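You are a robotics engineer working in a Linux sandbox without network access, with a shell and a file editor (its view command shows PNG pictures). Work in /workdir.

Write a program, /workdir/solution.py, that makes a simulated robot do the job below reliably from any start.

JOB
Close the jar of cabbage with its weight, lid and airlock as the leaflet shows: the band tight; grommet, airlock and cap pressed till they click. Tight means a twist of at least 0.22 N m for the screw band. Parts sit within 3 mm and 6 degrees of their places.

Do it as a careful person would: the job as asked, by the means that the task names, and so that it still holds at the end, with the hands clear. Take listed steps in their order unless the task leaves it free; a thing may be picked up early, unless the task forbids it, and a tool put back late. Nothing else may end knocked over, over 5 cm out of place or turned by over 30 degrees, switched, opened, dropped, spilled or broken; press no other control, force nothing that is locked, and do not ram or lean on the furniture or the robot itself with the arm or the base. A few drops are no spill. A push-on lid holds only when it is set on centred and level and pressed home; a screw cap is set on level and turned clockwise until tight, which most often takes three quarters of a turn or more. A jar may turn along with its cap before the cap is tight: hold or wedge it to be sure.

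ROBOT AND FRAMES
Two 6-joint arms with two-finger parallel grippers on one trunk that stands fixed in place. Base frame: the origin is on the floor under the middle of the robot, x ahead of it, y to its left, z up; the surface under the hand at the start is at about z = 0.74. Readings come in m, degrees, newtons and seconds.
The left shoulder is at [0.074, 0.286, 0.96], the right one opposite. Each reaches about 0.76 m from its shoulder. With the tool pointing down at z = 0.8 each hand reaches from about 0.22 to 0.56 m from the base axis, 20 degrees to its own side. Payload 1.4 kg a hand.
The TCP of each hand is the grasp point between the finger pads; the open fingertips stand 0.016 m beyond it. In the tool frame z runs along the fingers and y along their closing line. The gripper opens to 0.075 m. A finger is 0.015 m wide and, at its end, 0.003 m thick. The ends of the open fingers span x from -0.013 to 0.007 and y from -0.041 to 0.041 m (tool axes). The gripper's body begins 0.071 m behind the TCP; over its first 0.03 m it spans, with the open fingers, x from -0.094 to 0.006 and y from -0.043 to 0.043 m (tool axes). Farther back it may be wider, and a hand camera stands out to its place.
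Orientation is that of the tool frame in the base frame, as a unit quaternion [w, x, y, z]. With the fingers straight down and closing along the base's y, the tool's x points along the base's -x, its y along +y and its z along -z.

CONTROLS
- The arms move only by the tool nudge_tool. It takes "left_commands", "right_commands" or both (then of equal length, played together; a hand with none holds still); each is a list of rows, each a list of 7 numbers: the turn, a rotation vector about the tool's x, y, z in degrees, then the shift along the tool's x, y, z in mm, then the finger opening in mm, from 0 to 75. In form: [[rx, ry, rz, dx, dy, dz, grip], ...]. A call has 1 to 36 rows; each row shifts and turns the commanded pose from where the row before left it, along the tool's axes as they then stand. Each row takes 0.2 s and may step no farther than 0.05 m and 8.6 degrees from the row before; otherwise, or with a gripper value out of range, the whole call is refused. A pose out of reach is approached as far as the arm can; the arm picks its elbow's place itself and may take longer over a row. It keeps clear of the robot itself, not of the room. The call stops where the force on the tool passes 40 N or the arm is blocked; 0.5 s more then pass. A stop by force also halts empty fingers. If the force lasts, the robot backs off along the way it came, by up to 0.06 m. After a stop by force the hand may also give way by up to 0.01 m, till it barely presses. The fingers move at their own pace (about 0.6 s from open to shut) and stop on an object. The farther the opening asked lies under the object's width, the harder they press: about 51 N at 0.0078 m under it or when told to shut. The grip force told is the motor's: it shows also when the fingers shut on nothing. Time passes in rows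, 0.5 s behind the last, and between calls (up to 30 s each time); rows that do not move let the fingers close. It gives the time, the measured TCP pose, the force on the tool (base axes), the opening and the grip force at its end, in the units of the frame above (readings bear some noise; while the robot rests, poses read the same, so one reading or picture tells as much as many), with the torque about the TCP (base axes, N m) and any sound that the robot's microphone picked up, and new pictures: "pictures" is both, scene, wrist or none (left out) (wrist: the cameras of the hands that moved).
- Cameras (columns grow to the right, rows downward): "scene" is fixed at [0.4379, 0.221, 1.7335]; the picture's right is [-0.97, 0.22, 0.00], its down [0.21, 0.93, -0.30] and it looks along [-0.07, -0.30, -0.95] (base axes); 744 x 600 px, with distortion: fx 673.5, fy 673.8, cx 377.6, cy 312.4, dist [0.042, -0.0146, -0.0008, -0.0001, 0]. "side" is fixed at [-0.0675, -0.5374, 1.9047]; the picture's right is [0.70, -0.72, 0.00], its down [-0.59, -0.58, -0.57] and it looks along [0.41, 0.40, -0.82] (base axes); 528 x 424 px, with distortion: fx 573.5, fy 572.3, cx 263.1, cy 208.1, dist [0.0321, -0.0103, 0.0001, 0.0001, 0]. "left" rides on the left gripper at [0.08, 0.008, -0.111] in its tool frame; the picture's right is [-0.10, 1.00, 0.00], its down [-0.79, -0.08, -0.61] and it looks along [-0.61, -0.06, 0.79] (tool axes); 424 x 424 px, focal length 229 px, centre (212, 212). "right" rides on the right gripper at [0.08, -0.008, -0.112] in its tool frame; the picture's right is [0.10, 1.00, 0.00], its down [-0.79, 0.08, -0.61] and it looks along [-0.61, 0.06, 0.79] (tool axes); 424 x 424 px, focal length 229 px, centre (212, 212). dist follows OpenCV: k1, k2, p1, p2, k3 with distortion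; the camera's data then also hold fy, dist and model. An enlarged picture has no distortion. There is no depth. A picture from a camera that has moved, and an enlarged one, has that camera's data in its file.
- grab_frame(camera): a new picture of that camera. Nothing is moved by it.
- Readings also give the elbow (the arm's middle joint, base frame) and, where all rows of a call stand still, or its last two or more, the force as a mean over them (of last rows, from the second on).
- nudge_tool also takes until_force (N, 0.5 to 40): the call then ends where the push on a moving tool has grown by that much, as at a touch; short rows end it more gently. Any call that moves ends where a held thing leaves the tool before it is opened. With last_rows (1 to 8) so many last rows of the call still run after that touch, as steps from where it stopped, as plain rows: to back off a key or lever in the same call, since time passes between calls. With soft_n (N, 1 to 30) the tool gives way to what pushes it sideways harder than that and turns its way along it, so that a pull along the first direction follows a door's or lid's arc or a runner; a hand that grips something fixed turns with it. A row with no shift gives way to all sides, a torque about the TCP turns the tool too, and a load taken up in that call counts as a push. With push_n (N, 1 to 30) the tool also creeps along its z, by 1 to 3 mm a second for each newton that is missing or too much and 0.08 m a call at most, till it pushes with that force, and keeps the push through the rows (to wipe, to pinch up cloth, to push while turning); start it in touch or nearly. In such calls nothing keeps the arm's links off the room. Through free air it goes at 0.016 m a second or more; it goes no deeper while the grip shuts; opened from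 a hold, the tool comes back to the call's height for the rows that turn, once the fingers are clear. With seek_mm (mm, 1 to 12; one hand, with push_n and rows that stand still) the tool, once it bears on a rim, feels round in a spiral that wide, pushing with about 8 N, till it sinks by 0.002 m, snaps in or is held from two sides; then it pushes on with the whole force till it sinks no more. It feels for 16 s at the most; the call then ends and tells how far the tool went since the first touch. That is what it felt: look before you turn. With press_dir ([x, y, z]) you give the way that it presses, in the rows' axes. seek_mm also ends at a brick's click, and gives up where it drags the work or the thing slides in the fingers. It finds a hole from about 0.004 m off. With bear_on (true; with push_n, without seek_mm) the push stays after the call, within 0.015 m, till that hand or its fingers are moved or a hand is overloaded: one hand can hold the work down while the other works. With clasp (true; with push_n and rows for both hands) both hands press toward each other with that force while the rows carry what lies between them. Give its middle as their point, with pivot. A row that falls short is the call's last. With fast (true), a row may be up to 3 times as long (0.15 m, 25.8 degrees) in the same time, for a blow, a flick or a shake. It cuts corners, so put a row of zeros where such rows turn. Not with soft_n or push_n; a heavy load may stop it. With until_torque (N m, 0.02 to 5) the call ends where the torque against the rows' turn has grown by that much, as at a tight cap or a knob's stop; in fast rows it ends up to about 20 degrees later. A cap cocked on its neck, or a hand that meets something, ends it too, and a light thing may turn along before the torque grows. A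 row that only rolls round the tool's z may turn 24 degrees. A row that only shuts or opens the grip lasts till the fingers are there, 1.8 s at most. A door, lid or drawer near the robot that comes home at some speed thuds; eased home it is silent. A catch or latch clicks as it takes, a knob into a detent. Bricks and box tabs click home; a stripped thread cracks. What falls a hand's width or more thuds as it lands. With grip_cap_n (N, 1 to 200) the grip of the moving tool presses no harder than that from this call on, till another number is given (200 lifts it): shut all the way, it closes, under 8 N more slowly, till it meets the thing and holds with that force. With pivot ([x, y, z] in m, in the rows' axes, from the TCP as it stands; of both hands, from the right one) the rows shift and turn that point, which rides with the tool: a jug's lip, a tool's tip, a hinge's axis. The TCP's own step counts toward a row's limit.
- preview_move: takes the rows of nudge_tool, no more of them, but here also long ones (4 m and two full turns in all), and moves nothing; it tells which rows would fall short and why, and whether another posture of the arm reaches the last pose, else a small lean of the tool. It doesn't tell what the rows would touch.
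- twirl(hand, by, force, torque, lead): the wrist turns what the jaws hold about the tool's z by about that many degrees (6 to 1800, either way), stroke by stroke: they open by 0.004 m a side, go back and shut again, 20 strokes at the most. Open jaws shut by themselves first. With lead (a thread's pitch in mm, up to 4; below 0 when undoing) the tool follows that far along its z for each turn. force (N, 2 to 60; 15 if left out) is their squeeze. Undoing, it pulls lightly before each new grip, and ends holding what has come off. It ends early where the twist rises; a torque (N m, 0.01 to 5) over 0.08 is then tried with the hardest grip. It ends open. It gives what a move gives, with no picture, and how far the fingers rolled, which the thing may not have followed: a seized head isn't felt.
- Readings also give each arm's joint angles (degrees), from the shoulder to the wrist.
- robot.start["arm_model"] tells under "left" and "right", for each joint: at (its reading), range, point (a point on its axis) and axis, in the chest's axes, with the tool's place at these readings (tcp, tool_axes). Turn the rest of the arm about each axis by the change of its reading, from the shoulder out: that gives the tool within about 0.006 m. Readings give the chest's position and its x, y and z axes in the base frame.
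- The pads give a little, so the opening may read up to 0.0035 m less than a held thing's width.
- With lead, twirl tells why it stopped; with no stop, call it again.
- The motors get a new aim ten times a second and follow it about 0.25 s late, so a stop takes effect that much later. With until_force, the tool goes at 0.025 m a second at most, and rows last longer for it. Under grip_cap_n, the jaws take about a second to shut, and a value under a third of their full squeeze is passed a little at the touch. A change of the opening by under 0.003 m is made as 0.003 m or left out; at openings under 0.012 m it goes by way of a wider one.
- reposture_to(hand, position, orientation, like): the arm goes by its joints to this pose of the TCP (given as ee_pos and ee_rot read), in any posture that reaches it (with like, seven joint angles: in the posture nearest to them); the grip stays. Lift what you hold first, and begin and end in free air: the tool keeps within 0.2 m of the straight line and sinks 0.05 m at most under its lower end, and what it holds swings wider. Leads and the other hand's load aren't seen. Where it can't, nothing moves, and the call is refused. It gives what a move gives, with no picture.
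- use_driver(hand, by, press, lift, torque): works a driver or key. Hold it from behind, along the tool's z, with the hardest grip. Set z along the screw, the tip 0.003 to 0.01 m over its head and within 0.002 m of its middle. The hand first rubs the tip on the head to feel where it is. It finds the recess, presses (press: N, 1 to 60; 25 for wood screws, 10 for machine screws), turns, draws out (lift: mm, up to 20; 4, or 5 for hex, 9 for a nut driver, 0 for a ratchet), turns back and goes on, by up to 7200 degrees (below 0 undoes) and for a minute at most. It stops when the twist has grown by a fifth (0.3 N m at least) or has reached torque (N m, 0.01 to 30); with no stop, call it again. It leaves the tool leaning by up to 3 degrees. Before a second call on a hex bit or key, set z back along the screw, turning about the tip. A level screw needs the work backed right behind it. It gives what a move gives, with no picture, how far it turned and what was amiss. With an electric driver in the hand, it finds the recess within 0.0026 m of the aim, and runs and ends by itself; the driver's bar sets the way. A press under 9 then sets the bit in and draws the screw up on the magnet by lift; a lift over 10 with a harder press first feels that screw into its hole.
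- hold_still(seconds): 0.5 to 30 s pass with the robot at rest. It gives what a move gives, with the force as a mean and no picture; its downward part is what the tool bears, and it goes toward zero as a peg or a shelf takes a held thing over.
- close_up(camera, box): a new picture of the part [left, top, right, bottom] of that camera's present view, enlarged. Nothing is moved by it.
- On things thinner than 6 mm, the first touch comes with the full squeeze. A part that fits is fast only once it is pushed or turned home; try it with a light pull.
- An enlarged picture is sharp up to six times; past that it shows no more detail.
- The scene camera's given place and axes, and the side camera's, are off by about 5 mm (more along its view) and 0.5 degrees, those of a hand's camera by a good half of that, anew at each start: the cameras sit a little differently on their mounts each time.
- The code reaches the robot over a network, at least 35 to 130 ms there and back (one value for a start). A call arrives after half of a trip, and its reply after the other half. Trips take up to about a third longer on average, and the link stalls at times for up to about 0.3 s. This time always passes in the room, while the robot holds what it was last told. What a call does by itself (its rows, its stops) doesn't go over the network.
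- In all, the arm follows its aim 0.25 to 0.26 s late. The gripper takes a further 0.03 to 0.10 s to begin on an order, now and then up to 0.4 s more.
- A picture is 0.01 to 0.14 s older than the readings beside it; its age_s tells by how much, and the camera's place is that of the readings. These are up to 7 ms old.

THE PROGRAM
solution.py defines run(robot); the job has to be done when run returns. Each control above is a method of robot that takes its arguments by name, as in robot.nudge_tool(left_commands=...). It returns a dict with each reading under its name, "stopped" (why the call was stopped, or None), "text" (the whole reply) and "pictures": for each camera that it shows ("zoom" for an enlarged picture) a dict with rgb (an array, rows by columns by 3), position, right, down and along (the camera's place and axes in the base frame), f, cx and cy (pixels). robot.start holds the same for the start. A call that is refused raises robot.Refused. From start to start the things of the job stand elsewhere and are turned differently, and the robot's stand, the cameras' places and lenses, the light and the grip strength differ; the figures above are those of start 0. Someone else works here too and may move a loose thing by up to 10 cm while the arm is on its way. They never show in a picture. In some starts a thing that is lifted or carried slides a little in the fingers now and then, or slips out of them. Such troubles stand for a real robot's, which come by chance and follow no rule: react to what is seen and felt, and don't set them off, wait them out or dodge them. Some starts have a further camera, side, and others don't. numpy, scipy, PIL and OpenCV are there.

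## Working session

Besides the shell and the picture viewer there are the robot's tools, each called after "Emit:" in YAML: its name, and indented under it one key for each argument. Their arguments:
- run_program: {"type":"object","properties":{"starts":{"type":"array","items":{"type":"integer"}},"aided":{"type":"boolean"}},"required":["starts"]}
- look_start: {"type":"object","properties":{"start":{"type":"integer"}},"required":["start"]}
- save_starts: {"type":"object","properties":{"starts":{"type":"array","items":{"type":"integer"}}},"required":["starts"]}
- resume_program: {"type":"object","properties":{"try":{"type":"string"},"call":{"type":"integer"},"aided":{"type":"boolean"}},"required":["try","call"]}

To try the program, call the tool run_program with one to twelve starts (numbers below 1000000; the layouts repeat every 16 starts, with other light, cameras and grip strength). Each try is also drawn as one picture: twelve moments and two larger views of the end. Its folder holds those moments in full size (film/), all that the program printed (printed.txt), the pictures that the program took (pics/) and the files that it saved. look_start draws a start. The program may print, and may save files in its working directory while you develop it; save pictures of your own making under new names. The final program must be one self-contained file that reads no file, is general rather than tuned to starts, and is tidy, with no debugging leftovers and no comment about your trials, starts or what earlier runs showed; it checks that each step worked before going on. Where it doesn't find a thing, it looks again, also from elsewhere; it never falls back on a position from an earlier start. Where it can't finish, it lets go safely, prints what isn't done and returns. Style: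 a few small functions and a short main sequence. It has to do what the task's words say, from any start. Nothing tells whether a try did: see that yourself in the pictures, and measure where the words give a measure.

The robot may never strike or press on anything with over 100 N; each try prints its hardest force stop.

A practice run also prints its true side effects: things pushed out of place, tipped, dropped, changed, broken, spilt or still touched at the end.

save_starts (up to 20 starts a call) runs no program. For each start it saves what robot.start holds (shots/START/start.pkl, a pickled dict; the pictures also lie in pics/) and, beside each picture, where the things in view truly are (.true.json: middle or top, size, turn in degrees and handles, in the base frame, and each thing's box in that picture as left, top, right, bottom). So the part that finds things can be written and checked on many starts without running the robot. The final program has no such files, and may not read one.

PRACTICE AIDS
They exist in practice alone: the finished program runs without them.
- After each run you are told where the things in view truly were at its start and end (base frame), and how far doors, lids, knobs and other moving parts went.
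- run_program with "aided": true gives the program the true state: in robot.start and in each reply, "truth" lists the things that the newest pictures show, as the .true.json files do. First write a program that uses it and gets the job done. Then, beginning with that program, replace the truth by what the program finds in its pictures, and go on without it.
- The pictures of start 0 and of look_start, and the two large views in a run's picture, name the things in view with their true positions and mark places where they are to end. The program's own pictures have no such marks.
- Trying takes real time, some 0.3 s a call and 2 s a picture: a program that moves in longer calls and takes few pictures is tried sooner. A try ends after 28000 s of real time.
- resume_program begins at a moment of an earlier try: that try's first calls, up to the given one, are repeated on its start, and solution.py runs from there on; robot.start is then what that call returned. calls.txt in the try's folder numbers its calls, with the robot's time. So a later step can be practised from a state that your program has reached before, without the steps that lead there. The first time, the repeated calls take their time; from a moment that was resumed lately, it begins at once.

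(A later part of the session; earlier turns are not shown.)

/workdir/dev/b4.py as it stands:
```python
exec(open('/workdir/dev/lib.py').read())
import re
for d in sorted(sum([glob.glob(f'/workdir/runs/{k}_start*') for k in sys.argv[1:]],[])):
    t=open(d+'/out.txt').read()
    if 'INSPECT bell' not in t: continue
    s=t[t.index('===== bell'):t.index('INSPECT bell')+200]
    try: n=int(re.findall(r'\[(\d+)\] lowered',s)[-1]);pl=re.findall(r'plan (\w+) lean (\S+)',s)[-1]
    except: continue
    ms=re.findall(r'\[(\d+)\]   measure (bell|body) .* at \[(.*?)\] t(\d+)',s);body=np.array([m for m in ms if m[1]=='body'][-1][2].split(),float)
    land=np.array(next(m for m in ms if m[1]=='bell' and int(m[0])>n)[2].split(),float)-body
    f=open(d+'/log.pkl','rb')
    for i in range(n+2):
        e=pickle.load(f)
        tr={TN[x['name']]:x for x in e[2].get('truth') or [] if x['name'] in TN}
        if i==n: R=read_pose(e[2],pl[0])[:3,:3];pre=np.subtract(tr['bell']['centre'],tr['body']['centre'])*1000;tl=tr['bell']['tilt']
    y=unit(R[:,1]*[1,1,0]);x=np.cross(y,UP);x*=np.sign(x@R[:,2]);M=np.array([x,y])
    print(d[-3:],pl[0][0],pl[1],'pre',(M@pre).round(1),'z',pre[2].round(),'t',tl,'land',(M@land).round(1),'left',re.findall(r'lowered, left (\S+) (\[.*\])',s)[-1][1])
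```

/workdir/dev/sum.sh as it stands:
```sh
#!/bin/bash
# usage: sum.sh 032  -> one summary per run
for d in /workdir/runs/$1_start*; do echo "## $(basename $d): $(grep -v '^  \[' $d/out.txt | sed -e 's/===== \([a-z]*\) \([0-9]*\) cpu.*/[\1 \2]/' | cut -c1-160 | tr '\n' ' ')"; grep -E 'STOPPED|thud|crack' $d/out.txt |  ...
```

```bash
cd /workdir; dev/sum.sh 047 | cut -c1-420; for r in 112 114 121; do echo == $r; grep -B7 -m2 -E '^(body: the body is not seen|weight: the weight is not where|ring: the ring sits|ring: the ring is not seen)' runs/047_start$r/out.txt | cut -c1-170; done
```

```text
## 047_start111: [weight 46] [ring 212] [lid 307] [band 384] [grommet 621] [body 730] [bell 835] bell: the jar is not seen where it was [cap 922] the jar is closed calls 1048 cpu 264 
## 047_start112: [weight 46] [ring 151] [lid 222] [band 329] [grommet 535] [body 628] body: the body is not seen on the jar [bell 765] [cap 832] the jar is closed calls 988 cpu 303 
## 047_start113: [weight 60] [ring 139] ring: the fingers did not get the ring ring: the right arm was stopped: stopped in row 27 (right hand): the held thing left the tool; the commanded pose is now the measured one ring: the ring is not seen on the jar ring: the ring was not found [lid 394] [band 497] [grommet 704] [body 980] body: the right arm was stopped: stopped in row 6 (right hand): the held thing left the to
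  [198] STOPPED: stopped in row 27 (right hand): the held thing left the tool; the commanded pose is now the measured one 
  [756] STOPPED: stopped in row 1 (left hand): the held thing left the tool; the commanded pose is now the measured one 
  [1005] STOPPED: stopped in row 6 (right hand): the held thing left the tool; the commanded pose is now the measured one 
## 047_start114: [weight 46] weight: the weight is not where it was [ring 144] ring: the ring sits askew [lid 282] [band 363] [grommet 589] [body 687] [bell 861] [cap 1028] the jar is closed calls 1143 cpu 310 
## 047_start115: [weight 45] [ring 106] [lid 157] [band 219] [grommet 423] [body 529] [bell 625] [cap 1040] cap: the cap did not click cap: the cap did not click cap: the cap did not click cap: the cap did not click cap: the cap did not click cap: the cap did not click cap: the cap did not click cap: the cap did not click cap: the cap did not click cap: the cap did not click cap: the cap did not click the cap could n
  [1305] STOPPED: stopped in row 2 (right hand): the arm was blocked (hand on something outside); the commanded pose is now the measured one 
  [1362] STOPPED: stopped in row 2 (right hand): the arm was blocked (hand on something outside); the commanded pose is now the measured one 
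  [1414] STOPPED: stopped in row 1 (right hand): the arm was blocked (hand on something outside); the commanded pose is now the measured one 
  [1521] STOPPED: stopped in row 2 (right hand): the arm was blocked (hand on something outside); the commanded pose is now the measured one 
  [1576] STOPPED: stopped in row 2 (right hand): the arm was blocked (hand on something outside); the commanded pose is now the measured one 
  [1749] STOPPED: stopped in row 2 (right hand): the arm was blocked (hand on something outside); the commanded pose is now the measured one 
## 047_start116: [weight 52] [ring 149] [lid 205] [band 289] [grommet 531] [body 625] [bell 715] [cap 858] cap: the left arm was stopped: stopped in row 7 (left hand): the held thing left the tool; the commanded pose is now the measured one cap: the cap is not seen on the jar the jar is closed calls 1091 cpu 266 
  [913] STOPPED: stopped in row 7 (left hand): the held thing left the tool; the commanded pose is now the measured one 
## 047_start117: [weight 45] [ring 116] [lid 184] [band 249] [grommet 472] [body 578] [bell 686] [cap 742] the jar is closed calls 849 cpu 200 
## 047_start118: [weight 47] [ring 103] [lid 207] [band 284] [grommet 502] [body 658] [bell 820] [cap 962] the jar is closed calls 1083 cpu 288 
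## 047_start119: [weight 46] [ring 140] [lid 187] [band 262] [grommet 447] [body 617] [bell 827] [cap 953] the jar is closed calls 1081 cpu 282 
## 047_start120: [weight 40] [ring 101] [lid 149] [band 197] [grommet 438] [body 578] [bell 741] [cap 839] the jar is closed calls 944 cpu 253 
## 047_start121: [weight 49] [ring 127] ring: the ring is not seen in the fingers [lid 189] [band 254] [grommet 483] [body 595] [bell 691] bell: the jar is not seen where it was [cap 834] the jar is closed calls 955 cpu 242 
## 047_start122: [weight 43] [ring 105] [lid 161] [band 219] [grommet 447] [body 562] [bell 689] bell: the bell is not seen on the jar bell: the jar is not seen where it was bell: the left arm was stopped: stopped in row 2 (left hand): the force on the tool passed its limit at 42 N (the readings are from after the stop); the command bell: the bell sits askew bell: no fingertip gets there bell: no fingertip gets there
  [859] STOPPED: stopped in row 2 (left hand): the force on the tool passed its limit at 42 N (the readings are from after the stop); the commanded po
== 112
  [628]   measure grommet [0.83, 0.91] moved [-0.   0.   0.1 -0.   0.4] at [  0.8  -0.3 169.3] t0 TRUE [  1.   0. 170.] t0
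  [628] INSPECT grommet [0.  8.1 0.4] TRUE [  1.   0. 170.] t0
===== body 628 cpu 186
  [632] jar 0.64 [ 0.05 -0.18] [0.416, -0.057, 0.821] -112.0 0
  [637] register left 0.49 [-0.6  0.2  0.2] elbow 115
  [638] register right 0.51 [-0.5 -0.1  0.4] elbow 130
  [638]   measure body [0.23, 0.25] moved [-6.7  7.   5.2 -1.7  5.4] at [ -5.8   6.8 177.6] t6 TRUE [  43. -100.  -20.] t90
body: the body is not seen on the jar
== 114
  [23] recognise grommet 1 sh 0.26 ev -0.1 riv -0.3 t90 [ 0.43 -0.18]
  [24] recognise grommet 1 sh 0.23 ev -0.2 riv -0.4 t91 [ 0.47 -0.2 ]
===== weight 46 cpu 31
  [47] jar 0.48 [1.05 0.24] [0.453, -0.108, 0.821] -89.0 0
  [53] recognise weight 2 sh 0.85 ev 2.3 riv 0.7 t0 [0.5  0.06]
  [53] located weight [ 55.4 173.6  18. ] t0 TRUE [ 57. 173.  17.] t0
  [53] plan right lean 36 w 14.0 [-2.32 -1.68 18.64] value 2.09 None
weight: the weight is not where it was
--
  [207] register right 0.51 [ 0.1  0.1 -0.1] elbow 131
  [207]   measure ring [0.75, 0.58] moved [ 0.2 -0.2 -0.2  0.   0. ] at [ -0.7  -0.5 166. ] t0 TRUE [ -2.   0. 166.] t1
  [215] lowered, left 0.8 [-1.   0.8  3.1  0.2  0.2  0. ]
  [218] register left 0.44 [-0.5 -0.2 -0.4] elbow 70
  [219] register right 0.42 [-0.5 -0.3  0.3] elbow 131
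  [219]   measure ring [0.82, 0.43] moved [-2.5  2.   4.   3.1  5.5] at [ -2.5   2.  160.3] t6 TRUE [ -3.   2. 160.] t7
  [219] INSPECT ring [  3.2 161.    6.3] TRUE [ -3.   2. 160.] t7
ring: the ring sits askew
== 121
  [152] register left 0.52 [ 0.6  1.9 -2.2] elbow 54
  [154] register left 0.51 [ 0.1  0.  -0.1] elbow 54
  [155] register right 0.62 [ 0.8 -0.5  0.5] elbow 135
  [155]   measure ring [0.43, 0.38] moved [4.1 0.3 1.4 1.5 8.6] at [  6.3   2.8 182.1] t8 TRUE [  2.   2. 184.] t13
  [156] register left 0.52 [-0.1  0.1  0.1] elbow 54
  [157] register right 0.62 [ 0.2  0.1 -0.2] elbow 135
  [157]   measure ring [0.4, 0.38] moved [ 4.2 -0.1  1.2  1.3  8.6] at [  6.4   2.4 181.9] t8 TRUE [  2.   2. 184.] t13
ring: the ring is not seen in the fingers
```

Emit:
run_program:
  starts: [123,124,125,126,127,128,129,130,131,132,133,134]
  aided: true

```text
start 123: the program ran to its end; ended at 1468 s after 980 calls; force stops 0; side effects: none; picture: runs/050_start123/film.png
truly, at the start (base frame, m): fermenting jar middle [0.44, 0.082, 0.821], turned 120.0 degrees; clay weight middle [0.503, 0.226, 0.768], turned -53.0 degrees; sealing ring middle [0.525, 0.319, 0.762], turned -178.0 degrees; pierced lid middle [0.408, 0.265, 0.766], turned 63.0 degrees; float bell middle [0.506, -0.042, 0.774], turned -164.0 degrees; screw band middle [0.413, 0.415, 0.763], turned 8.0 degrees; rubber grommet middle [0.42, -0.081, 0.758], turned -76.0 degrees; airlock body middle [0.507, -0.133, 0.781], turned -76.0 degrees; airlock cap middle [0.437, -0.151, 0.764], turned -76.0 degrees; lid board middle [0.458, 0.31, 0.749], turned -113.0 degrees; airlock board middle [0.463, -0.107, 0.749], turned -76.0 degrees
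truly, at the end (base frame, m): fermenting jar middle [0.442, 0.084, 0.821], turned 112.0 degrees; clay weight middle [0.443, 0.083, 0.888], turned -84.0 degrees; sealing ring middle [0.442, 0.084, 0.901], turned 132.0 degrees; pierced lid middle [0.442, 0.083, 0.909], turned 31.0 degrees; float bell middle [0.442, 0.083, 0.955], turned 178.0 degrees; screw band middle [0.442, 0.084, 0.9], turned 76.0 degrees; rubber grommet middle [0.442, 0.083, 0.918], turned -70.0 degrees; airlock body middle [0.442, 0.083, 0.949], turned -51.0 degrees; airlock cap middle [0.442, 0.083, 0.984], turned -66.0 degrees

start 124: the program ran to its end; ended at 1714 s after 1286 calls; force stops 0; side effects: none; picture: runs/050_start124/film.png
truly, at the start (base frame, m): fermenting jar middle [0.438, -0.021, 0.821], turned -20.0 degrees; clay weight middle [0.487, 0.099, 0.768], turned 41.0 degrees; sealing ring middle [0.567, 0.173, 0.762], turned -41.0 degrees; pierced lid middle [0.415, 0.177, 0.766], turned -109.0 degrees; float bell middle [0.538, -0.185, 0.774], turned -157.0 degrees; screw band middle [0.473, 0.289, 0.764], turned -15.0 degrees; rubber grommet middle [0.397, -0.156, 0.748], turned 71.0 degrees; airlock body middle [0.6, -0.325, 0.757], turned 48.0 degrees; airlock cap middle [0.45, -0.21, 0.764], turned 83.0 degrees; airlock board middle [0.48, -0.21, 0.749], turned -90.0 degrees; lid board middle [0.493, 0.178, 0.749], turned -118.0 degrees
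truly, at the end (base frame, m): fermenting jar middle [0.437, -0.022, 0.821], turned -31.0 degrees; clay weight middle [0.436, -0.023, 0.888], turned 17.0 degrees; sealing ring middle [0.437, -0.021, 0.901], turned -100.0 degrees; pierced lid middle [0.437, -0.022, 0.909], turned -132.0 degrees; float bell middle [0.436, -0.023, 0.955], turned -142.0 degrees; screw band middle [0.437, -0.022, 0.9], turned 74.0 degrees; rubber grommet middle [0.437, -0.022, 0.918], turned 109.0 degrees; airlock body middle [0.437, -0.022, 0.949], turned 50.0 degrees; airlock cap middle [0.437, -0.022, 0.984], turned 107.0 degrees
truly, parts that move: pizza box right back ear turns from 90 (shut) to 0 (open) degrees: 0 at the start, 0 to 0 on the way, 0 at the end

start 125: the program ran to its end; ended at 2106 s after 1276 calls; force stops 0; side effects: none; picture: runs/050_start125/film.png
truly, at the start (base frame, m): fermenting jar middle [0.568, -0.128, 0.821], turned -14.0 degrees; clay weight middle [0.61, 0.067, 0.768], turned 160.0 degrees; sealing ring middle [0.54, 0.174, 0.762], turned 158.0 degrees; pierced lid middle [0.468, 0.041, 0.766], turned 166.0 degrees; float bell middle [0.562, -0.24, 0.774], turned 83.0 degrees; screw band middle [0.438, 0.148, 0.768], turned 118.0 degrees; rubber grommet middle [0.497, -0.275, 0.758], turned -88.0 degrees; airlock body middle [0.593, -0.445, 0.757], turned -167.0 degrees; airlock cap middle [0.512, -0.328, 0.764], turned -137.0 degrees; airlock board middle [0.534, -0.309, 0.749], turned -88.0 degrees; lid board middle [0.517, 0.087, 0.749], turned -71.0 degrees
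truly, at the end (base frame, m): fermenting jar middle [0.569, -0.126, 0.821], turned -25.0 degrees; clay weight middle [0.569, -0.126, 0.888], turned 122.0 degrees; sealing ring middle [0.569, -0.126, 0.901], turned 126.0 degrees; pierced lid middle [0.569, -0.127, 0.909], turned 155.0 degrees; float bell middle [0.57, -0.127, 0.955], turned 59.0 degrees; screw band middle [0.569, -0.126, 0.9], turned -105.0 degrees; rubber grommet middle [0.569, -0.127, 0.918], turned -137.0 degrees; airlock body middle [0.569, -0.127, 0.949], turned -145.0 degrees; airlock cap middle [0.569, -0.127, 0.984], turned -172.0 degrees
truly, parts that move: pizza box right side turns from 90 (shut) to 0 (open) degrees: 0 at the start, 0 to 0 on the way, 0 at the end

start 126: the program ran to its end; ended at 1783 s after 1189 calls; force stops 0; side effects: none; picture: runs/050_start126/film.png
truly, at the start (base frame, m): fermenting jar middle [0.488, -0.047, 0.821], turned -85.0 degrees; clay weight middle [0.55, 0.105, 0.761], turned -115.0 degrees; sealing ring middle [0.505, 0.195, 0.762], turned -137.0 degrees; pierced lid middle [0.394, 0.086, 0.766], turned -108.0 degrees; float bell middle [0.368, -0.197, 0.751], turned 103.0 degrees; screw band middle [0.343, 0.243, 0.762], turned 32.0 degrees; rubber grommet middle [0.577, -0.244, 0.748], turned -64.0 degrees; airlock body middle [0.506, -0.244, 0.781], turned -91.0 degrees; airlock cap middle [0.443, -0.265, 0.764], turned -147.0 degrees; airlock board middle [0.47, -0.208, 0.749], turned -91.0 degrees; lid board middle [0.445, 0.177, 0.749], turned -72.0 degrees
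truly, at the end (base frame, m): fermenting jar middle [0.489, -0.044, 0.821], turned -95.0 degrees; clay weight middle [0.488, -0.044, 0.888], turned -99.0 degrees; sealing ring middle [0.489, -0.044, 0.901], turned -170.0 degrees; pierced lid middle [0.489, -0.044, 0.909], turned -134.0 degrees; float bell middle [0.49, -0.044, 0.955], turned 21.0 degrees; screw band middle [0.489, -0.044, 0.9], turned 146.0 degrees; rubber grommet middle [0.489, -0.044, 0.918], turned 124.0 degrees; airlock body middle [0.489, -0.044, 0.949], turned -69.0 degrees; airlock cap middle [0.489, -0.044, 0.984], turned -112.0 degrees

start 127: the program ran to its end; ended at 1652 s after 1109 calls; force stops 0; side effects: none; picture: runs/050_start127/film.png
truly, at the start (base frame, m): fermenting jar middle [0.426, -0.081, 0.821], turned -82.0 degrees; clay weight middle [0.476, 0.055, 0.761], turned 19.0 degrees; sealing ring middle [0.44, 0.172, 0.762], turned -78.0 degrees; pierced lid middle [0.347, 0.064, 0.766], turned 138.0 degrees; float bell middle [0.263, -0.204, 0.756], turned -143.0 degrees; screw band middle [0.309, 0.21, 0.761], turned -141.0 degrees; rubber grommet middle [0.312, -0.229, 0.758], turned -82.0 degrees; airlock body middle [0.394, -0.29, 0.781], turned -82.0 degrees; airlock cap middle [0.331, -0.284, 0.764], turned -29.0 degrees; airlock board middle [0.353, -0.26, 0.749], turned -82.0 degrees; lid board middle [0.42, 0.146, 0.749], turned -78.0 degrees
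truly, at the end (base frame, m): fermenting jar middle [0.424, -0.08, 0.821], turned -90.0 degrees; clay weight middle [0.423, -0.08, 0.888], turned -68.0 degrees; sealing ring middle [0.425, -0.08, 0.901], turned -107.0 degrees; pierced lid middle [0.425, -0.08, 0.909], turned 112.0 degrees; float bell middle [0.423, -0.079, 0.955], turned -179.0 degrees; screw band middle [0.424, -0.08, 0.9], turned -51.0 degrees; rubber grommet middle [0.425, -0.08, 0.918], turned 1.0 degrees; airlock body middle [0.425, -0.08, 0.949], turned -58.0 degrees; airlock cap middle [0.425, -0.08, 0.984], turned -6.0 degrees

start 128: the program ran to its end; ended at 2043 s after 1349 calls; force stops 1, the hardest at 49 N; side effects: none; picture: runs/050_start128/film.png
truly, at the start (base frame, m): fermenting jar middle [0.416, -0.057, 0.821], turned -108.0 degrees; clay weight middle [0.484, 0.08, 0.768], turned -101.0 degrees; sealing ring middle [0.527, 0.19, 0.762], turned 180.0 degrees; pierced lid middle [0.34, 0.094, 0.761], turned 22.0 degrees; float bell middle [0.511, -0.32, 0.756], turned -43.0 degrees; screw band middle [0.382, 0.229, 0.763], turned -133.0 degrees; rubber grommet middle [0.512, -0.262, 0.748], turned -57.0 degrees; airlock body middle [0.459, -0.157, 0.757], turned 87.0 degrees; airlock cap middle [0.352, -0.287, 0.758], turned -79.0 degrees; airlock board middle [0.43, -0.26, 0.749], turned -90.0 degrees; lid board middle [0.447, 0.134, 0.749], turned -101.0 degrees
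truly, at the end (base frame, m): fermenting jar middle [0.416, -0.056, 0.821], turned -117.0 degrees; clay weight middle [0.416, -0.056, 0.888], turned -124.0 degrees; sealing ring middle [0.416, -0.057, 0.901], turned 137.0 degrees; pierced lid middle [0.416, -0.057, 0.909], turned -83.0 degrees; float bell middle [0.417, -0.056, 0.955], turned -7.0 degrees; screw band middle [0.416, -0.056, 0.9], turned -5.0 degrees; rubber grommet middle [0.416, -0.057, 0.918], turned -21.0 degrees; airlock body middle [0.416, -0.057, 0.949], turned -153.0 degrees; airlock cap middle [0.351, -0.287, 0.759], turned -81.0 degrees
truly, parts that move: pizza box right side turns from 90 (shut) to 0 (open) degrees: 0 at the start, 0 to 0 on the way, 0 at the end; pizza box right back ear turns from 90 (shut) to 0 (open) degrees: 0 at the start, 0 to 0 on the way, 0 at the end

start 129: the program ran to its end; ended at 1681 s after 1018 calls; force stops 0; side effects: none; picture: runs/050_start129/film.png
truly, at the start (base frame, m): fermenting jar middle [0.504, -0.053, 0.821], turned 105.0 degrees; clay weight middle [0.495, 0.127, 0.768], turned 137.0 degrees; sealing ring middle [0.544, 0.21, 0.762], turned -87.0 degrees; pierced lid middle [0.394, 0.104, 0.753], turned 167.0 degrees; float bell middle [0.483, -0.145, 0.774], turned 42.0 degrees; screw band middle [0.437, 0.228, 0.768], turned -44.0 degrees; rubber grommet middle [0.389, -0.178, 0.75], turned -91.0 degrees; airlock body middle [0.571, -0.247, 0.757], turned 3.0 degrees; airlock cap middle [0.444, -0.246, 0.764], turned -90.0 degrees; airlock board middle [0.48, -0.21, 0.749], turned -90.0 degrees; lid board middle [0.5, 0.162, 0.749], turned -87.0 degrees
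truly, at the end (base frame, m): fermenting jar middle [0.504, -0.05, 0.821], turned 97.0 degrees; clay weight middle [0.505, -0.05, 0.888], turned 74.0 degrees; sealing ring middle [0.503, -0.05, 0.901], turned -119.0 degrees; pierced lid middle [0.503, -0.05, 0.909], turned 125.0 degrees; float bell middle [0.481, -0.145, 0.774], turned 42.0 degrees; screw band middle [0.504, -0.05, 0.9], turned 98.0 degrees; rubber grommet middle [0.358, 0.139, 0.75], turned -90.0 degrees; airlock body middle [0.571, -0.247, 0.757], turned 3.0 degrees; airlock cap middle [0.443, -0.246, 0.764], turned -89.0 degrees

start 130: the program ran to its end; ended at 1731 s after 1144 calls; force stops 0; side effects: none; picture: runs/050_start130/film.png
truly, at the start (base frame, m): fermenting jar middle [0.453, -0.108, 0.821], turned -89.0 degrees; clay weight middle [0.51, 0.065, 0.768], turned -31.0 degrees; sealing ring middle [0.483, 0.199, 0.762], turned -89.0 degrees; pierced lid middle [0.411, 0.071, 0.766], turned 32.0 degrees; float bell middle [0.423, -0.174, 0.751], turned 180.0 degrees; screw band middle [0.376, 0.155, 0.768], turned 89.0 degrees; rubber grommet middle [0.349, -0.221, 0.748], turned 137.0 degrees; airlock body middle [0.505, -0.376, 0.757], turned -99.0 degrees; airlock cap middle [0.366, -0.327, 0.757], turned 32.0 degrees; airlock board middle [0.43, -0.26, 0.749], turned -90.0 degrees; lid board middle [0.438, 0.152, 0.749], turned -89.0 degrees
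truly, at the end (base frame, m): fermenting jar middle [0.453, -0.108, 0.821], turned -97.0 degrees; clay weight middle [0.452, -0.109, 0.888], turned -52.0 degrees; sealing ring middle [0.453, -0.108, 0.901], turned -130.0 degrees; pierced lid middle [0.454, -0.107, 0.909], turned -31.0 degrees; float bell middle [0.453, -0.107, 0.955], turned 151.0 degrees; screw band middle [0.453, -0.108, 0.9], turned -134.0 degrees; rubber grommet middle [0.454, -0.107, 0.918], turned 164.0 degrees; airlock body middle [0.454, -0.107, 0.949], turned -142.0 degrees; airlock cap middle [0.454, -0.107, 0.984], turned -179.0 degrees

start 131: the program ran to its end; ended at 1492 s after 1003 calls; force stops 0; side effects: none; picture: runs/050_start131/film.png
truly, at the start (base frame, m): fermenting jar middle [0.417, -0.059, 0.821], turned 156.0 degrees; clay weight middle [0.401, 0.055, 0.768], turned -164.0 degrees; sealing ring middle [0.425, 0.173, 0.762], turned -88.0 degrees; pierced lid middle [0.336, 0.078, 0.766], turned -88.0 degrees; float bell middle [0.511, -0.255, 0.756], turned -114.0 degrees; screw band middle [0.309, 0.223, 0.762], turned 56.0 degrees; rubber grommet middle [0.412, -0.177, 0.748], turned 91.0 degrees; airlock body middle [0.535, -0.396, 0.757], turned 15.0 degrees; airlock cap middle [0.355, -0.312, 0.759], turned -153.0 degrees; airlock board middle [0.43, -0.26, 0.749], turned -90.0 degrees; lid board middle [0.381, 0.126, 0.749], turned -88.0 degrees; airlock leaflet middle [0.72, -0.125, 0.873], turned -73.0 degrees
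truly, at the end (base frame, m): fermenting jar middle [0.417, -0.06, 0.821], turned 147.0 degrees; clay weight middle [0.418, -0.061, 0.888], turned 174.0 degrees; sealing ring middle [0.418, -0.059, 0.901], turned -131.0 degrees; pierced lid middle [0.418, -0.06, 0.909], turned -111.0 degrees; float bell middle [0.417, -0.06, 0.955], turned -78.0 degrees; screw band middle [0.417, -0.06, 0.9], turned 113.0 degrees; rubber grommet middle [0.418, -0.06, 0.918], turned 36.0 degrees; airlock body middle [0.418, -0.06, 0.949], turned 128.0 degrees; airlock cap middle [0.418, -0.06, 0.984], turned -133.0 degrees

start 132: the program ran to its end; ended at 1557 s after 1030 calls; force stops 0; side effects: none; picture: runs/050_start132/film.png
truly, at the start (base frame, m): fermenting jar middle [0.478, -0.079, 0.821], turned -3.0 degrees; clay weight middle [0.532, 0.103, 0.768], turned -52.0 degrees; sealing ring middle [0.512, 0.196, 0.762], turned 101.0 degrees; pierced lid middle [0.454, 0.036, 0.766], turned -65.0 degrees; float bell middle [0.512, -0.275, 0.774], turned -86.0 degrees; screw band middle [0.414, 0.114, 0.768], turned 180.0 degrees; rubber grommet middle [0.412, -0.223, 0.758], turned -88.0 degrees; airlock body middle [0.411, -0.382, 0.757], turned -111.0 degrees; airlock cap middle [0.332, -0.279, 0.746], turned -163.0 degrees; airlock board middle [0.449, -0.258, 0.749], turned -88.0 degrees; lid board middle [0.49, 0.128, 0.749], turned -72.0 degrees
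truly, at the end (base frame, m): fermenting jar middle [0.477, -0.078, 0.821], turned -9.0 degrees; clay weight middle [0.476, -0.079, 0.888], turned -70.0 degrees; sealing ring middle [0.477, -0.077, 0.901], turned 58.0 degrees; pierced lid middle [0.477, -0.077, 0.909], turned -133.0 degrees; float bell middle [0.477, -0.077, 0.955], turned -61.0 degrees; screw band middle [0.477, -0.078, 0.9], turned -69.0 degrees; rubber grommet middle [0.477, -0.077, 0.918], turned -86.0 degrees; airlock body middle [0.477, -0.077, 0.949], turned -174.0 degrees; airlock cap middle [0.477, -0.077, 0.984], turned 55.0 degrees

start 133: the program ran to its end; ended at 1554 s after 1157 calls; force stops 0; side effects: none; picture: runs/050_start133/film.png
truly, at the start (base frame, m): fermenting jar middle [0.402, -0.076, 0.821], turned -90.0 degrees; clay weight middle [0.439, 0.07, 0.768], turned -146.0 degrees; sealing ring middle [0.495, 0.211, 0.759], turned 119.0 degrees; pierced lid middle [0.351, 0.115, 0.766], turned -9.0 degrees; float bell middle [0.417, -0.177, 0.756], turned -102.0 degrees; screw band middle [0.388, 0.182, 0.768], turned -101.0 degrees; rubber grommet middle [0.376, -0.223, 0.758], turned -92.0 degrees; airlock body middle [0.318, -0.214, 0.757], turned -171.0 degrees; airlock cap middle [0.38, -0.336, 0.759], turned 109.0 degrees; airlock board middle [0.411, -0.26, 0.749], turned -92.0 degrees; lid board middle [0.425, 0.128, 0.749], turned -101.0 degrees
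truly, at the end (base frame, m): fermenting jar middle [0.404, -0.084, 0.821], turned -106.0 degrees; clay weight middle [0.403, -0.085, 0.888], turned -174.0 degrees; sealing ring middle [0.403, -0.084, 0.901], turned -8.0 degrees; pierced lid middle [0.404, -0.084, 0.909], turned -54.0 degrees; float bell middle [0.406, -0.083, 0.955], turned -93.0 degrees; screw band middle [0.404, -0.084, 0.9], turned 31.0 degrees; rubber grommet middle [0.404, -0.084, 0.918], turned -72.0 degrees; airlock body middle [0.404, -0.084, 0.949], turned -148.0 degrees; airlock cap middle [0.404, -0.084, 0.984], turned -148.0 degrees
truly, parts that move: pizza box right side turns from 90 (shut) to 0 (open) degrees: 0 at the start, 0 to 0 on the way, 0 at the end; pizza box right front ear turns from 90 (shut) to 0 (open) degrees: -0 at the start, -0 to -0 on the way, -0 at the end; pizza box right back ear turns from 90 (shut) to 0 (open) degrees: 0 at the start, 0 to 0 on the way, 0 at the end

start 134: the program ran to its end; ended at 1538 s after 987 calls; force stops 0; side effects: none; picture: runs/050_start134/film.png
truly, at the start (base frame, m): fermenting jar middle [0.479, -0.064, 0.821], turned -13.0 degrees; clay weight middle [0.53, 0.143, 0.768], turned -139.0 degrees; sealing ring middle [0.531, 0.245, 0.762], turned -130.0 degrees; pierced lid middle [0.442, 0.045, 0.753], turned -100.0 degrees; float bell middle [0.318, -0.264, 0.751], turned -91.0 degrees; screw band middle [0.391, 0.146, 0.763], turned -151.0 degrees; rubber grommet middle [0.515, -0.238, 0.749], turned 107.0 degrees; airlock body middle [0.422, -0.399, 0.757], turned 7.0 degrees; airlock cap middle [0.415, -0.339, 0.758], turned 0.0 degrees; airlock board middle [0.43, -0.26, 0.749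], turned -90.0 degrees; lid board middle [0.492, 0.162, 0.749], turned -82.0 degrees
truly, at the end (base frame, m): fermenting jar middle [0.479, -0.065, 0.821], turned -21.0 degrees; clay weight middle [0.478, -0.064, 0.888], turned -173.0 degrees; pierced lid middle [0.478, -0.064, 0.909], turned -82.0 degrees; float bell middle [0.479, -0.065, 0.955], turned 46.0 degrees; screw band middle [0.479, -0.065, 0.9], turned -25.0 degrees; rubber grommet middle [0.478, -0.064, 0.918], turned 134.0 degrees; airlock body middle [0.478, -0.064, 0.949], turned -171.0 degrees; airlock cap middle [0.478, -0.064, 0.984], turned 107.0 degrees
```

```bash
cd /workdir; cp -r src bak/src_050; dev/sum.sh 050 | cut -c1-900; python3 dev/b4.py 050 | cut -c1-70
```

```text
## 050_start123: [weight 47] [ring 98] [lid 161] [band 250] [grommet 440] [body 555] [bell 648] [cap 834] the jar is closed calls 980 cpu 209 
## 050_start124: [weight 45] [ring 115] [lid 179] [band 252] [grommet 511] [body 635] [bell 795] [cap 1164] the jar is closed calls 1286 cpu 296 
## 050_start125: [weight 63] weight: the weight is not where it was [ring 245] [lid 376] [band 480] [grommet 733] [body 858] [bell 1039] [cap 1156] the jar is closed calls 1276 cpu 365 
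  [759] STOPPED: stopped in row 1 (right hand): the held thing left the tool; the commanded pose is now the measured one 
## 050_start126: [weight 38] [ring 130] [lid 206] [band 263] [grommet 495] grommet: the right arm was stopped: stopped in row 2 (right hand): the held thing left the tool; the commanded pose is now the measured one grommet: the grommet is not seen on the jar [body 722] [bell 845] [cap 1035] the jar is closed calls 1189 cpu 301 
  [521] STOPPED: stopped in row 2 (right hand): the held thing left the tool; the commanded pose is now the measured one 
  [565] STOPPED: stopped in row 1 (right hand): the held thing left the tool; the commanded pose is now the measured one 
## 050_start127: [weight 42] [ring 221] [lid 274] [band 370] [grommet 581] grommet: the right arm does not reach grommet: the right arm has no clear way [body 759] [bell 902] [cap 982] the jar is closed calls 1109 cpu 258 
  [663] STOPPED: stopped in row 1 (right hand): the held thing left the tool; the commanded pose is now the measured one 
## 050_start128: [weight 46] [ring 117] [lid 205] [band 273] [grommet 481] [body 579] [bell 708] [cap 811] cap: the fingers did not get the cap cap: the fingers did not get the cap cap: the fingers did not get the cap cap: the right arm was stopped: stopped in row 5 (right hand): the force on the tool passed its limit at 49 N (the readings are from after the stop) (hand on th cap: the fingers did not get the cap cap: the fingers did not get the cap cap: the fingers did not get the cap cap: the fingers did not get the cap cap: the fingers did not get the cap cap: the fingers did not get the cap cap: the fingers did not get the cap cap: the fingers did not get the cap the cap could not be put in place; not done: cap calls 1349 cpu 394 
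  [971] STOPPED: stopped in row 5 (right hand): the force on the tool passed its limit at 49 N (the readings are from after the stop) (hand on the rob
## 050_start129: [weight 45] [ring 109] [lid 182] [band 264] [grommet 474] grommet: the grommet sits askew grommet: the right arm does not reach the grommet could not be put in place; not done: grommet, body, bell, cap calls 1018 cpu 295 
  [624]  thud
## 050_start130: [weight 40] [ring 117] ring: the ring sits askew [lid 199] [band 266] [grommet 559] [body 669] [bell 809] bell: the bell is not where it was [cap 1024] the jar is closed calls 1144 cpu 285 
## 050_start131: [weight 44] [ring 124] [lid 203] [band 277] [grommet 467] [body 594] [bell 717] [cap 856] the jar is closed calls 1003 cpu 232 
## 050_start132: [weight 46] [ring 123] [lid 207] [band 265] [grommet 462] [body 616] body: the body did not click [bell 783] [cap 858] the jar is closed calls 1030 cpu 210 
## 050_start133: [weight 45] [ring 112] [lid 207] [band 310] [grommet 533] [body 759] [bell 904] bell: the bell is not where it was [cap 1039] the jar is closed calls 1157 cpu 254 
## 050_start134: [weight 42] [ring 120] [lid 175] [band 255] [grommet 476] [body 623] [bell 760] [cap 870] the jar is closed calls 987 cpu 251 
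123 l 24 pre [ 0.6 -0.8] z 35.0 t 1 land [ 0.6 -1.1] left [-0.  -0.7 -
124 r 30 pre [-2.4  1.8] z 31.0 t 2 land [-1.7  0.2] left [-0.2 -0.6 -
125 r 42 pre [0.4 0.9] z 31.0 t 4 land [ 0.1 -0.2] left [ 0.4  0.4 -3.
126 r 72 pre [-2.4  1.8] z 31.0 t 4 land [-1.1  0.7] left [-0.7 -1.2 -
127 r 24 pre [-0.  -2.2] z 34.0 t 1 land [ 0.3 -2.1] left [ 0.7 -0.4 -
128 r 24 pre [-0.9  0.5] z 34.0 t 1 land [1.  1.2] left [-1.3  0.5 -1.
130 r 72 pre [0.  2.2] z 33.0 t 6 land [0.8 1.3] left [-0.3 -0.   0.  
131 r 24 pre [-0.6 -0.8] z 32.0 t 1 land [-0.1 -1.9] left [-0.5 -0.7 -
132 r 30 pre [-0.4  1.4] z 34.0 t 1 land [ 0.2 -0.8] left [-0.5  0.6 -
133 r 18 pre [ 0.3 -1.4] z 33.0 t 1 land [ 0.2 -0.8] left [ 1.  -0.8 -
134 r 66 pre [-1.8  0.9] z 32.0 t 1 land [-0.5 -0.7] left [-1.4 -0.7 -
```

```bash
cd /workdir; sed -n '/===== cap/,$p' runs/050_start128/out.txt | grep -E 'located|plan|aim|cap:|took|STOP' | cut -c1-170 | head -44
```

```text
  [822] located cap [ -63.6 -232.3   13.4] t49 TRUE [ -65. -231.   13.] t49
  [822] plan right lean -12 w 41.0 [ 0.64  0.   13.76] value 1.51 (array([ 0.32, -0.4 ,  0.75]), array([0., 0., 1.]))
  [826] aim cap 0.76 [ -59.9 -232.8   11.9] t48 TRUE [ -65. -231.   13.] t49
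cap: the fingers did not get the cap
  [869] located cap [ -63.7 -232.3   13.3] t49 TRUE [ -65. -231.   13.] t49
  [869] plan right lean -12 w 41.0 [ 0.64  0.   13.76] value 1.44 (array([ 0.32, -0.4 ,  0.75]), array([0., 0., 1.]))
  [873] aim cap 0.76 [ -59.1 -232.8   11.8] t48 TRUE [ -65. -231.   13.] t49
cap: the fingers did not get the cap
  [917] located cap [ -63.7 -232.3   13.3] t49 TRUE [ -65. -231.   13.] t49
  [917] plan right lean -12 w 41.0 [ 0.63 -0.13 13.76] value 1.39 (array([ 0.32, -0.4 ,  0.75]), array([0., 0., 1.]))
  [921] aim cap 0.72 [ -59.1 -233.9   11.7] t47 TRUE [ -65. -231.   13.] t49
cap: the fingers did not get the cap
  [966] located cap [ -63.7 -232.4   13.2] t49 TRUE [ -65. -231.   13.] t49
  [966] plan right lean -12 w 41.0 [ 0.59 -0.26 13.76] value 1.35 (array([ 0.32, -0.4 ,  0.75]), array([0., 0., 1.]))
  [970] aim cap 0.65 [ -61.2 -232.7   12.6] t49 TRUE [ -65. -231.   13.] t49
  [971] STOPPED: stopped in row 5 (right hand): the force on the tool passed its limit at 49 N (the readings are from after the stop) (hand on the robot's body); the comm
cap: the right arm was stopped: stopped in row 5 (right hand): the force on the tool passed its limit at 49 N (the readings are from after the stop) (hand on the robot's 
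  [985] located cap [ -63.7 -232.3   13.4] t49 TRUE [ -65. -231.   13.] t49
  [985] plan right lean -12 w 41.0 [ 0.59  0.26 13.76] value 1.24 (array([ 0.32, -0.4 ,  0.75]), array([0., 0., 1.]))
  [989] aim cap 0.77 [ -59.1 -232.7   12.1] t48 TRUE [ -65. -231.   13.] t49
cap: the fingers did not get the cap
  [1032] located cap [ -63.8 -232.5   12.9] t49 TRUE [ -65. -231.   13.] t49
  [1032] plan right lean -12 w 41.0 [ 0.59  0.26 13.76] value 1.22 (array([ 0.32, -0.4 ,  0.75]), array([0., 0., 1.]))
  [1036] aim cap 0.74 [ -59.3 -232.7   11.9] t48 TRUE [ -65. -231.   13.] t49
cap: the fingers did not get the cap
  [1079] located cap [ -63.8 -232.6   12.7] t49 TRUE [ -65. -231.   13.] t49
  [1079] plan right lean -12 w 41.0 [ 0.59  0.26 13.76] value 1.21 (array([ 0.32, -0.4 ,  0.75]), array([0., 0., 1.]))
  [1083] aim cap 0.76 [ -59.1 -233.1   12. ] t48 TRUE [ -65. -231.   13.] t49
cap: the fingers did not get the cap
  [1126] located cap [ -63.7 -232.3   13.3] t49 TRUE [ -65. -231.   13.] t49
  [1126] plan right lean -12 w 41.0 [ 0.59  0.26 13.76] value 1.2 (array([ 0.32, -0.4 ,  0.75]), array([0., 0., 1.]))
  [1130] aim cap 0.78 [ -59.1 -232.8   12. ] t48 TRUE [ -65. -231.   13.] t49
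cap: the fingers did not get the cap
  [1173] located cap [ -63.7 -232.3   13.3] t49 TRUE [ -65. -231.   13.] t49
  [1173] plan right lean -12 w 41.0 [ 0.59  0.26 13.76] value 1.16 (array([ 0.32, -0.4 ,  0.75]), array([0., 0., 1.]))
  [1177] aim cap 0.77 [ -59.3 -232.9   11.8] t48 TRUE [ -65. -231.   13.] t49
cap: the fingers did not get the cap
  [1220] located cap [ -63.7 -232.3   13.3] t49 TRUE [ -65. -231.   13.] t49
  [1220] plan right lean -12 w 41.0 [ 0.59  0.26 13.76] value 1.09 (array([ 0.32, -0.4 ,  0.75]), array([0., 0., 1.]))
  [1224] aim cap 0.78 [ -59.1 -233.    12. ] t48 TRUE [ -65. -231.   13.] t49
cap: the fingers did not get the cap
  [1267] located cap [ -63.6 -232.3   13.4] t50 TRUE [ -65. -231.   13.] t49
  [1267] plan right lean -12 w 41.0 [ 0.59  0.26 13.76] value 1.02 (array([ 0.32, -0.4 ,  0.75]), array([0., 0., 1.]))
  [1271] aim cap 0.76 [ -59.  -233.    12.1] t48 TRUE [ -65. -231.   13.] t49
```

```bash
cd /workdir; sed -n '/===== grommet/,$p' runs/050_start129/out.txt | grep -v -E 'register|\] jar|measure lid' | cut -c1-170 | head -90
```

```text
===== grommet 474 cpu 95
  [483] recognise grommet 2 sh 0.77 ev 3.6 riv 0.6 t90 [ 0.39 -0.18]
  [483] located grommet [-115.7 -126.4    2.2] t90 TRUE [-116. -127.    2.] t90
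  [483] plan left lean -66 w 14.0 [11.71  2.49  1.77] value 0.44 (array([ 0.32, -0.16,  0.75]), array([0., 1., 0.]))
  [488] aim grommet 0.72 [-114.  -127.4    1.5] t90 TRUE [-116. -127.    2.] t90
  [501] took grommet width 13.1 10.2
  [515] lowered, left 1.0 [-0.8  0.4  2.5 -0.2 -0.2 -0.3]
  [525] recognise grommet 2 sh 0.85 ev 4.4 riv 0.1 t90 [ 0.32 -0.16]
  [525] located grommet [-187.7 -103.7    2.1] t90 TRUE [-187. -105.    2.] t90
  [525] plan right lean 60 w 21.0 [ 0.93 -8.84 16.35] value 1.21 None
  [528] aim grommet 0.71 [-190.4 -102.2    2.6] t90 TRUE [-187. -105.    2.] t90
  [539] took grommet width 15.1 5.6
  [544]   measure grommet [0.6, 0.76] moved [ 2.  -1.3 -3.3  3.8  1.8] at [ -2.8   0.9 196.5] t4 TRUE [ -4.   3. 196.] t3
  [554]   measure grommet [0.81, 0.82] moved [-1.2  2.1  0.1 -1.5 -1.2] at [ -0.8   1.  182.7] t2 TRUE [ -1.   1. 182.] t2
  [564]   measure grommet [0.85, 0.71] moved [-0.  -0.  -0.1  0.   0.6] at [ -0.4   0.9 183.3] t1 TRUE [ -1.   0. 182.] t0
  [571]   measure grommet [0.81, 0.76] moved [-0.  -0.   0.   0.   0.1] at [  0.3  -0.9 181.5] t0 TRUE [  0.  -1. 180.] t0
  [575]   measure grommet [0.79, 0.73] moved [-0.  -0.1 -0.  -0.2 -0.2] at [  0.3  -1.  181.6] t0 TRUE [  0.  -1. 180.] t0
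  [583]   measure grommet [0.81, 0.72] moved [0.  0.1 0.  0.4 0.1] at [ -0.7  -0.2 181.5] t0 TRUE [ -1.  -1. 180.] t0
  [592] lowered, left 4.9 [ 0.7  0.3  9.2  0.4 -0.7  0.1]
  [603]   measure grommet [0.89, 0.74] moved [-0.5 -0.2  0.1 -1.7  2.3] at [ -0.6  -0.2 182.4] t3 TRUE [ -1.  -1. 182.] t4
  [612]   measure grommet [0.89, 0.74] moved [ 0.  -0.   0.   0.1 -0.1] at [ -0.5   0.1 182.6] t0 TRUE [ -1.   0. 182.] t1
  [623] lowered, left 2.6 [ 2.5  0.8  5.7  0.5 -0.3  0.2]
  [624]  thud
  [627]   measure grommet [0.62, 0.72] moved [  2.8  -1.  -11.3  -2.8  -2.2] at [  2.5  -1.  160.2] t4 TRUE [  55. -102.    2.] t90
  [627] INSPECT grommet [ 3.  -1.8  3.6] TRUE [  55. -102.    2.] t90
grommet: the grommet sits askew
  [639]   measure grommet [0.65, 0.51] moved [ 0.6  1.7 -8.8 -2.1 -2.1] at [  0.3   1.7 161.1] t3 TRUE [  55. -102.    2.] t90
  [639] INSPECT grommet [ 1.9 -0.8  3. ] TRUE [  55. -102.    2.] t90
  [639] NO PLAN
  [639] pressing right lean 20 most 10
  [644] aim grommet 0.73 [  0.3   1.7 161.1] t3 TRUE [  55. -102.    2.] t90
  [673]   measure grommet [0.67, 0.49] moved [ 0.5  1.8 -8.7 -2.5 -1.8] at [  0.2   1.8 161.2] t3 TRUE [  55. -102.    2.] t90
  [673] INSPECT grommet [ 1.9 -0.7  3. ] TRUE [  55. -102.    2.] t90
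  [673] NO PLAN
  [673] pressing right lean 20 most 10
  [678] aim grommet 0.73 [  0.2   1.8 161.2] t3 TRUE [  55. -102.    2.] t90
  [706]   measure grommet [0.64, 0.58] moved [-2.2 -0.1 -8.2  0.4 -4. ] at [ -2.5  -0.1 161.7] t4 TRUE [  56. -102.    2.] t90
  [706] INSPECT grommet [ 2.2 -0.2  4.1] TRUE [  56. -102.    2.] t90
  [706] NO PLAN
  [706] pressing right lean 20 most 10
  [711] aim grommet 0.74 [ -2.5  -0.1 161.7] t4 TRUE [  56. -102.    2.] t90
  [740]   measure grommet [0.66, 0.48] moved [ 0.3  1.9 -8.6 -2.7 -1.6] at [  0.    1.9 161.3] t3 TRUE [  56. -102.    2.] t90
  [740] INSPECT grommet [ 1.9 -0.6  3.2] TRUE [  56. -102.    2.] t90
  [740] NO PLAN
  [740] pressing right lean 20 most 10
  [745] aim grommet 0.72 [  0.    1.9 161.3] t3 TRUE [  56. -102.    2.] t90
  [774]   measure grommet [0.67, 0.53] moved [ 0.6  1.8 -8.8 -2.1 -2.1] at [  0.3   1.8 161.1] t3 TRUE [  56. -102.    2.] t90
  [774] INSPECT grommet [ 1.9 -0.8  3. ] TRUE [  56. -102.    2.] t90
  [774] NO PLAN
  [774] pressing right lean 20 most 10
  [779] aim grommet 0.73 [  0.3   1.8 161.1] t3 TRUE [  56. -102.    2.] t90
  [811]   measure grommet [0.65, 0.7] moved [ 2.9  0.4 -9.9  0.7 -5.4] at [  2.6   0.4 160. ] t5 TRUE [  56. -102.    2.] t90
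  [811] INSPECT grommet [ 2.9 -1.9  5.4] TRUE [  56. -102.    2.] t90
  [811] NO PLAN
  [811] pressing right lean 20 most 10
  [816] aim grommet 0.73 [  2.6   0.4 160. ] t5 TRUE [  56. -102.    2.] t90
grommet: the right arm does not reach
  [850]   measure grommet [0.65, 0.51] moved [ 0.6  1.8 -8.8 -2.3 -1.3] at [  0.3   1.8 161.2] t3 TRUE [  56. -102.    2.] t90
  [850] INSPECT grommet [ 1.9 -0.8  2.7] TRUE [  56. -102.    2.] t90
  [850] NO PLAN
  [850] pressing right lean 25 most 10
  [855] aim grommet 0.76 [  0.3   1.8 161.2] t3 TRUE [  56. -102.    2.] t90
  [886]   measure grommet [0.65, 0.59] moved [-2.4 -0.1 -8.2 -0.2 -4. ] at [ -2.7  -0.1 161.7] t4 TRUE [  56. -103.    2.] t90
  [886] INSPECT grommet [ 2.4 -0.2  4. ] TRUE [  56. -103.    2.] t90
  [886] NO PLAN
  [886] pressing right lean 25 most 10
  [891] aim grommet 0.75 [ -2.7  -0.1 161.7] t4 TRUE [  56. -103.    2.] t90
  [917] recognise grommet 2 sh 0.33 ev -0.2 riv -0.2 t64 [ 0.49 -0.04]
  [921] recognise grommet 1 sh 0.70 ev 1.6 riv 0.9 t90 [ 0.56 -0.15]
  [922] recognise grommet 1 sh 0.36 ev 0.1 riv -0.0 t106 [ 0.57 -0.22]
  [923] recognise grommet 1 sh 0.30 ev 0.0 riv -0.1 t0 [ 0.48 -0.14]
  [928] recognise grommet 2 sh 0.82 ev 3.8 riv 1.8 t90 [ 0.56 -0.15]
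  [928] located grommet [  56.4 -102.9    2.1] t90 TRUE [  56. -103.    2.] t90
  [928] NO PLAN
  [928] pressing right lean 20 most 10
  [931] aim grommet 0.75 [  56.4 -102.7    0.8] t90 TRUE [  56. -103.    2.] t90
  [980] recognise grommet 2 sh 0.32 ev -0.1 riv -0.1 t91 [ 0.58 -0.11]
  [984] recognise grommet 1 sh 0.80 ev 1.9 riv 1.1 t90 [ 0.56 -0.16]
  [989] recognise grommet 2 sh 0.85 ev 4.7 riv 1.8 t90 [ 0.56 -0.16]
  [989] located grommet [  59.8 -109.9    2.1] t90 TRUE [  59. -110.    2.] t90
  [989] plan right lean 108 w 21.0 [-8.67  3.86  4.32] value 0.24 (array([0.36, 0.14, 0.75]), array([1., 0., 0.]))
  [992] aim grommet 0.84 [  57.7 -110.8   -0.8] t90 TRUE [  59. -110.    2.] t90
  [1002] took grommet width 15.6 5.1
  [1014] lowered, left -0.9 [-0.8 -1.4 -0.3 -0.4  0.  -0. ]
the grommet could not be put in place; not done: grommet, body, bell, cap
calls 1018 cpu 295
```

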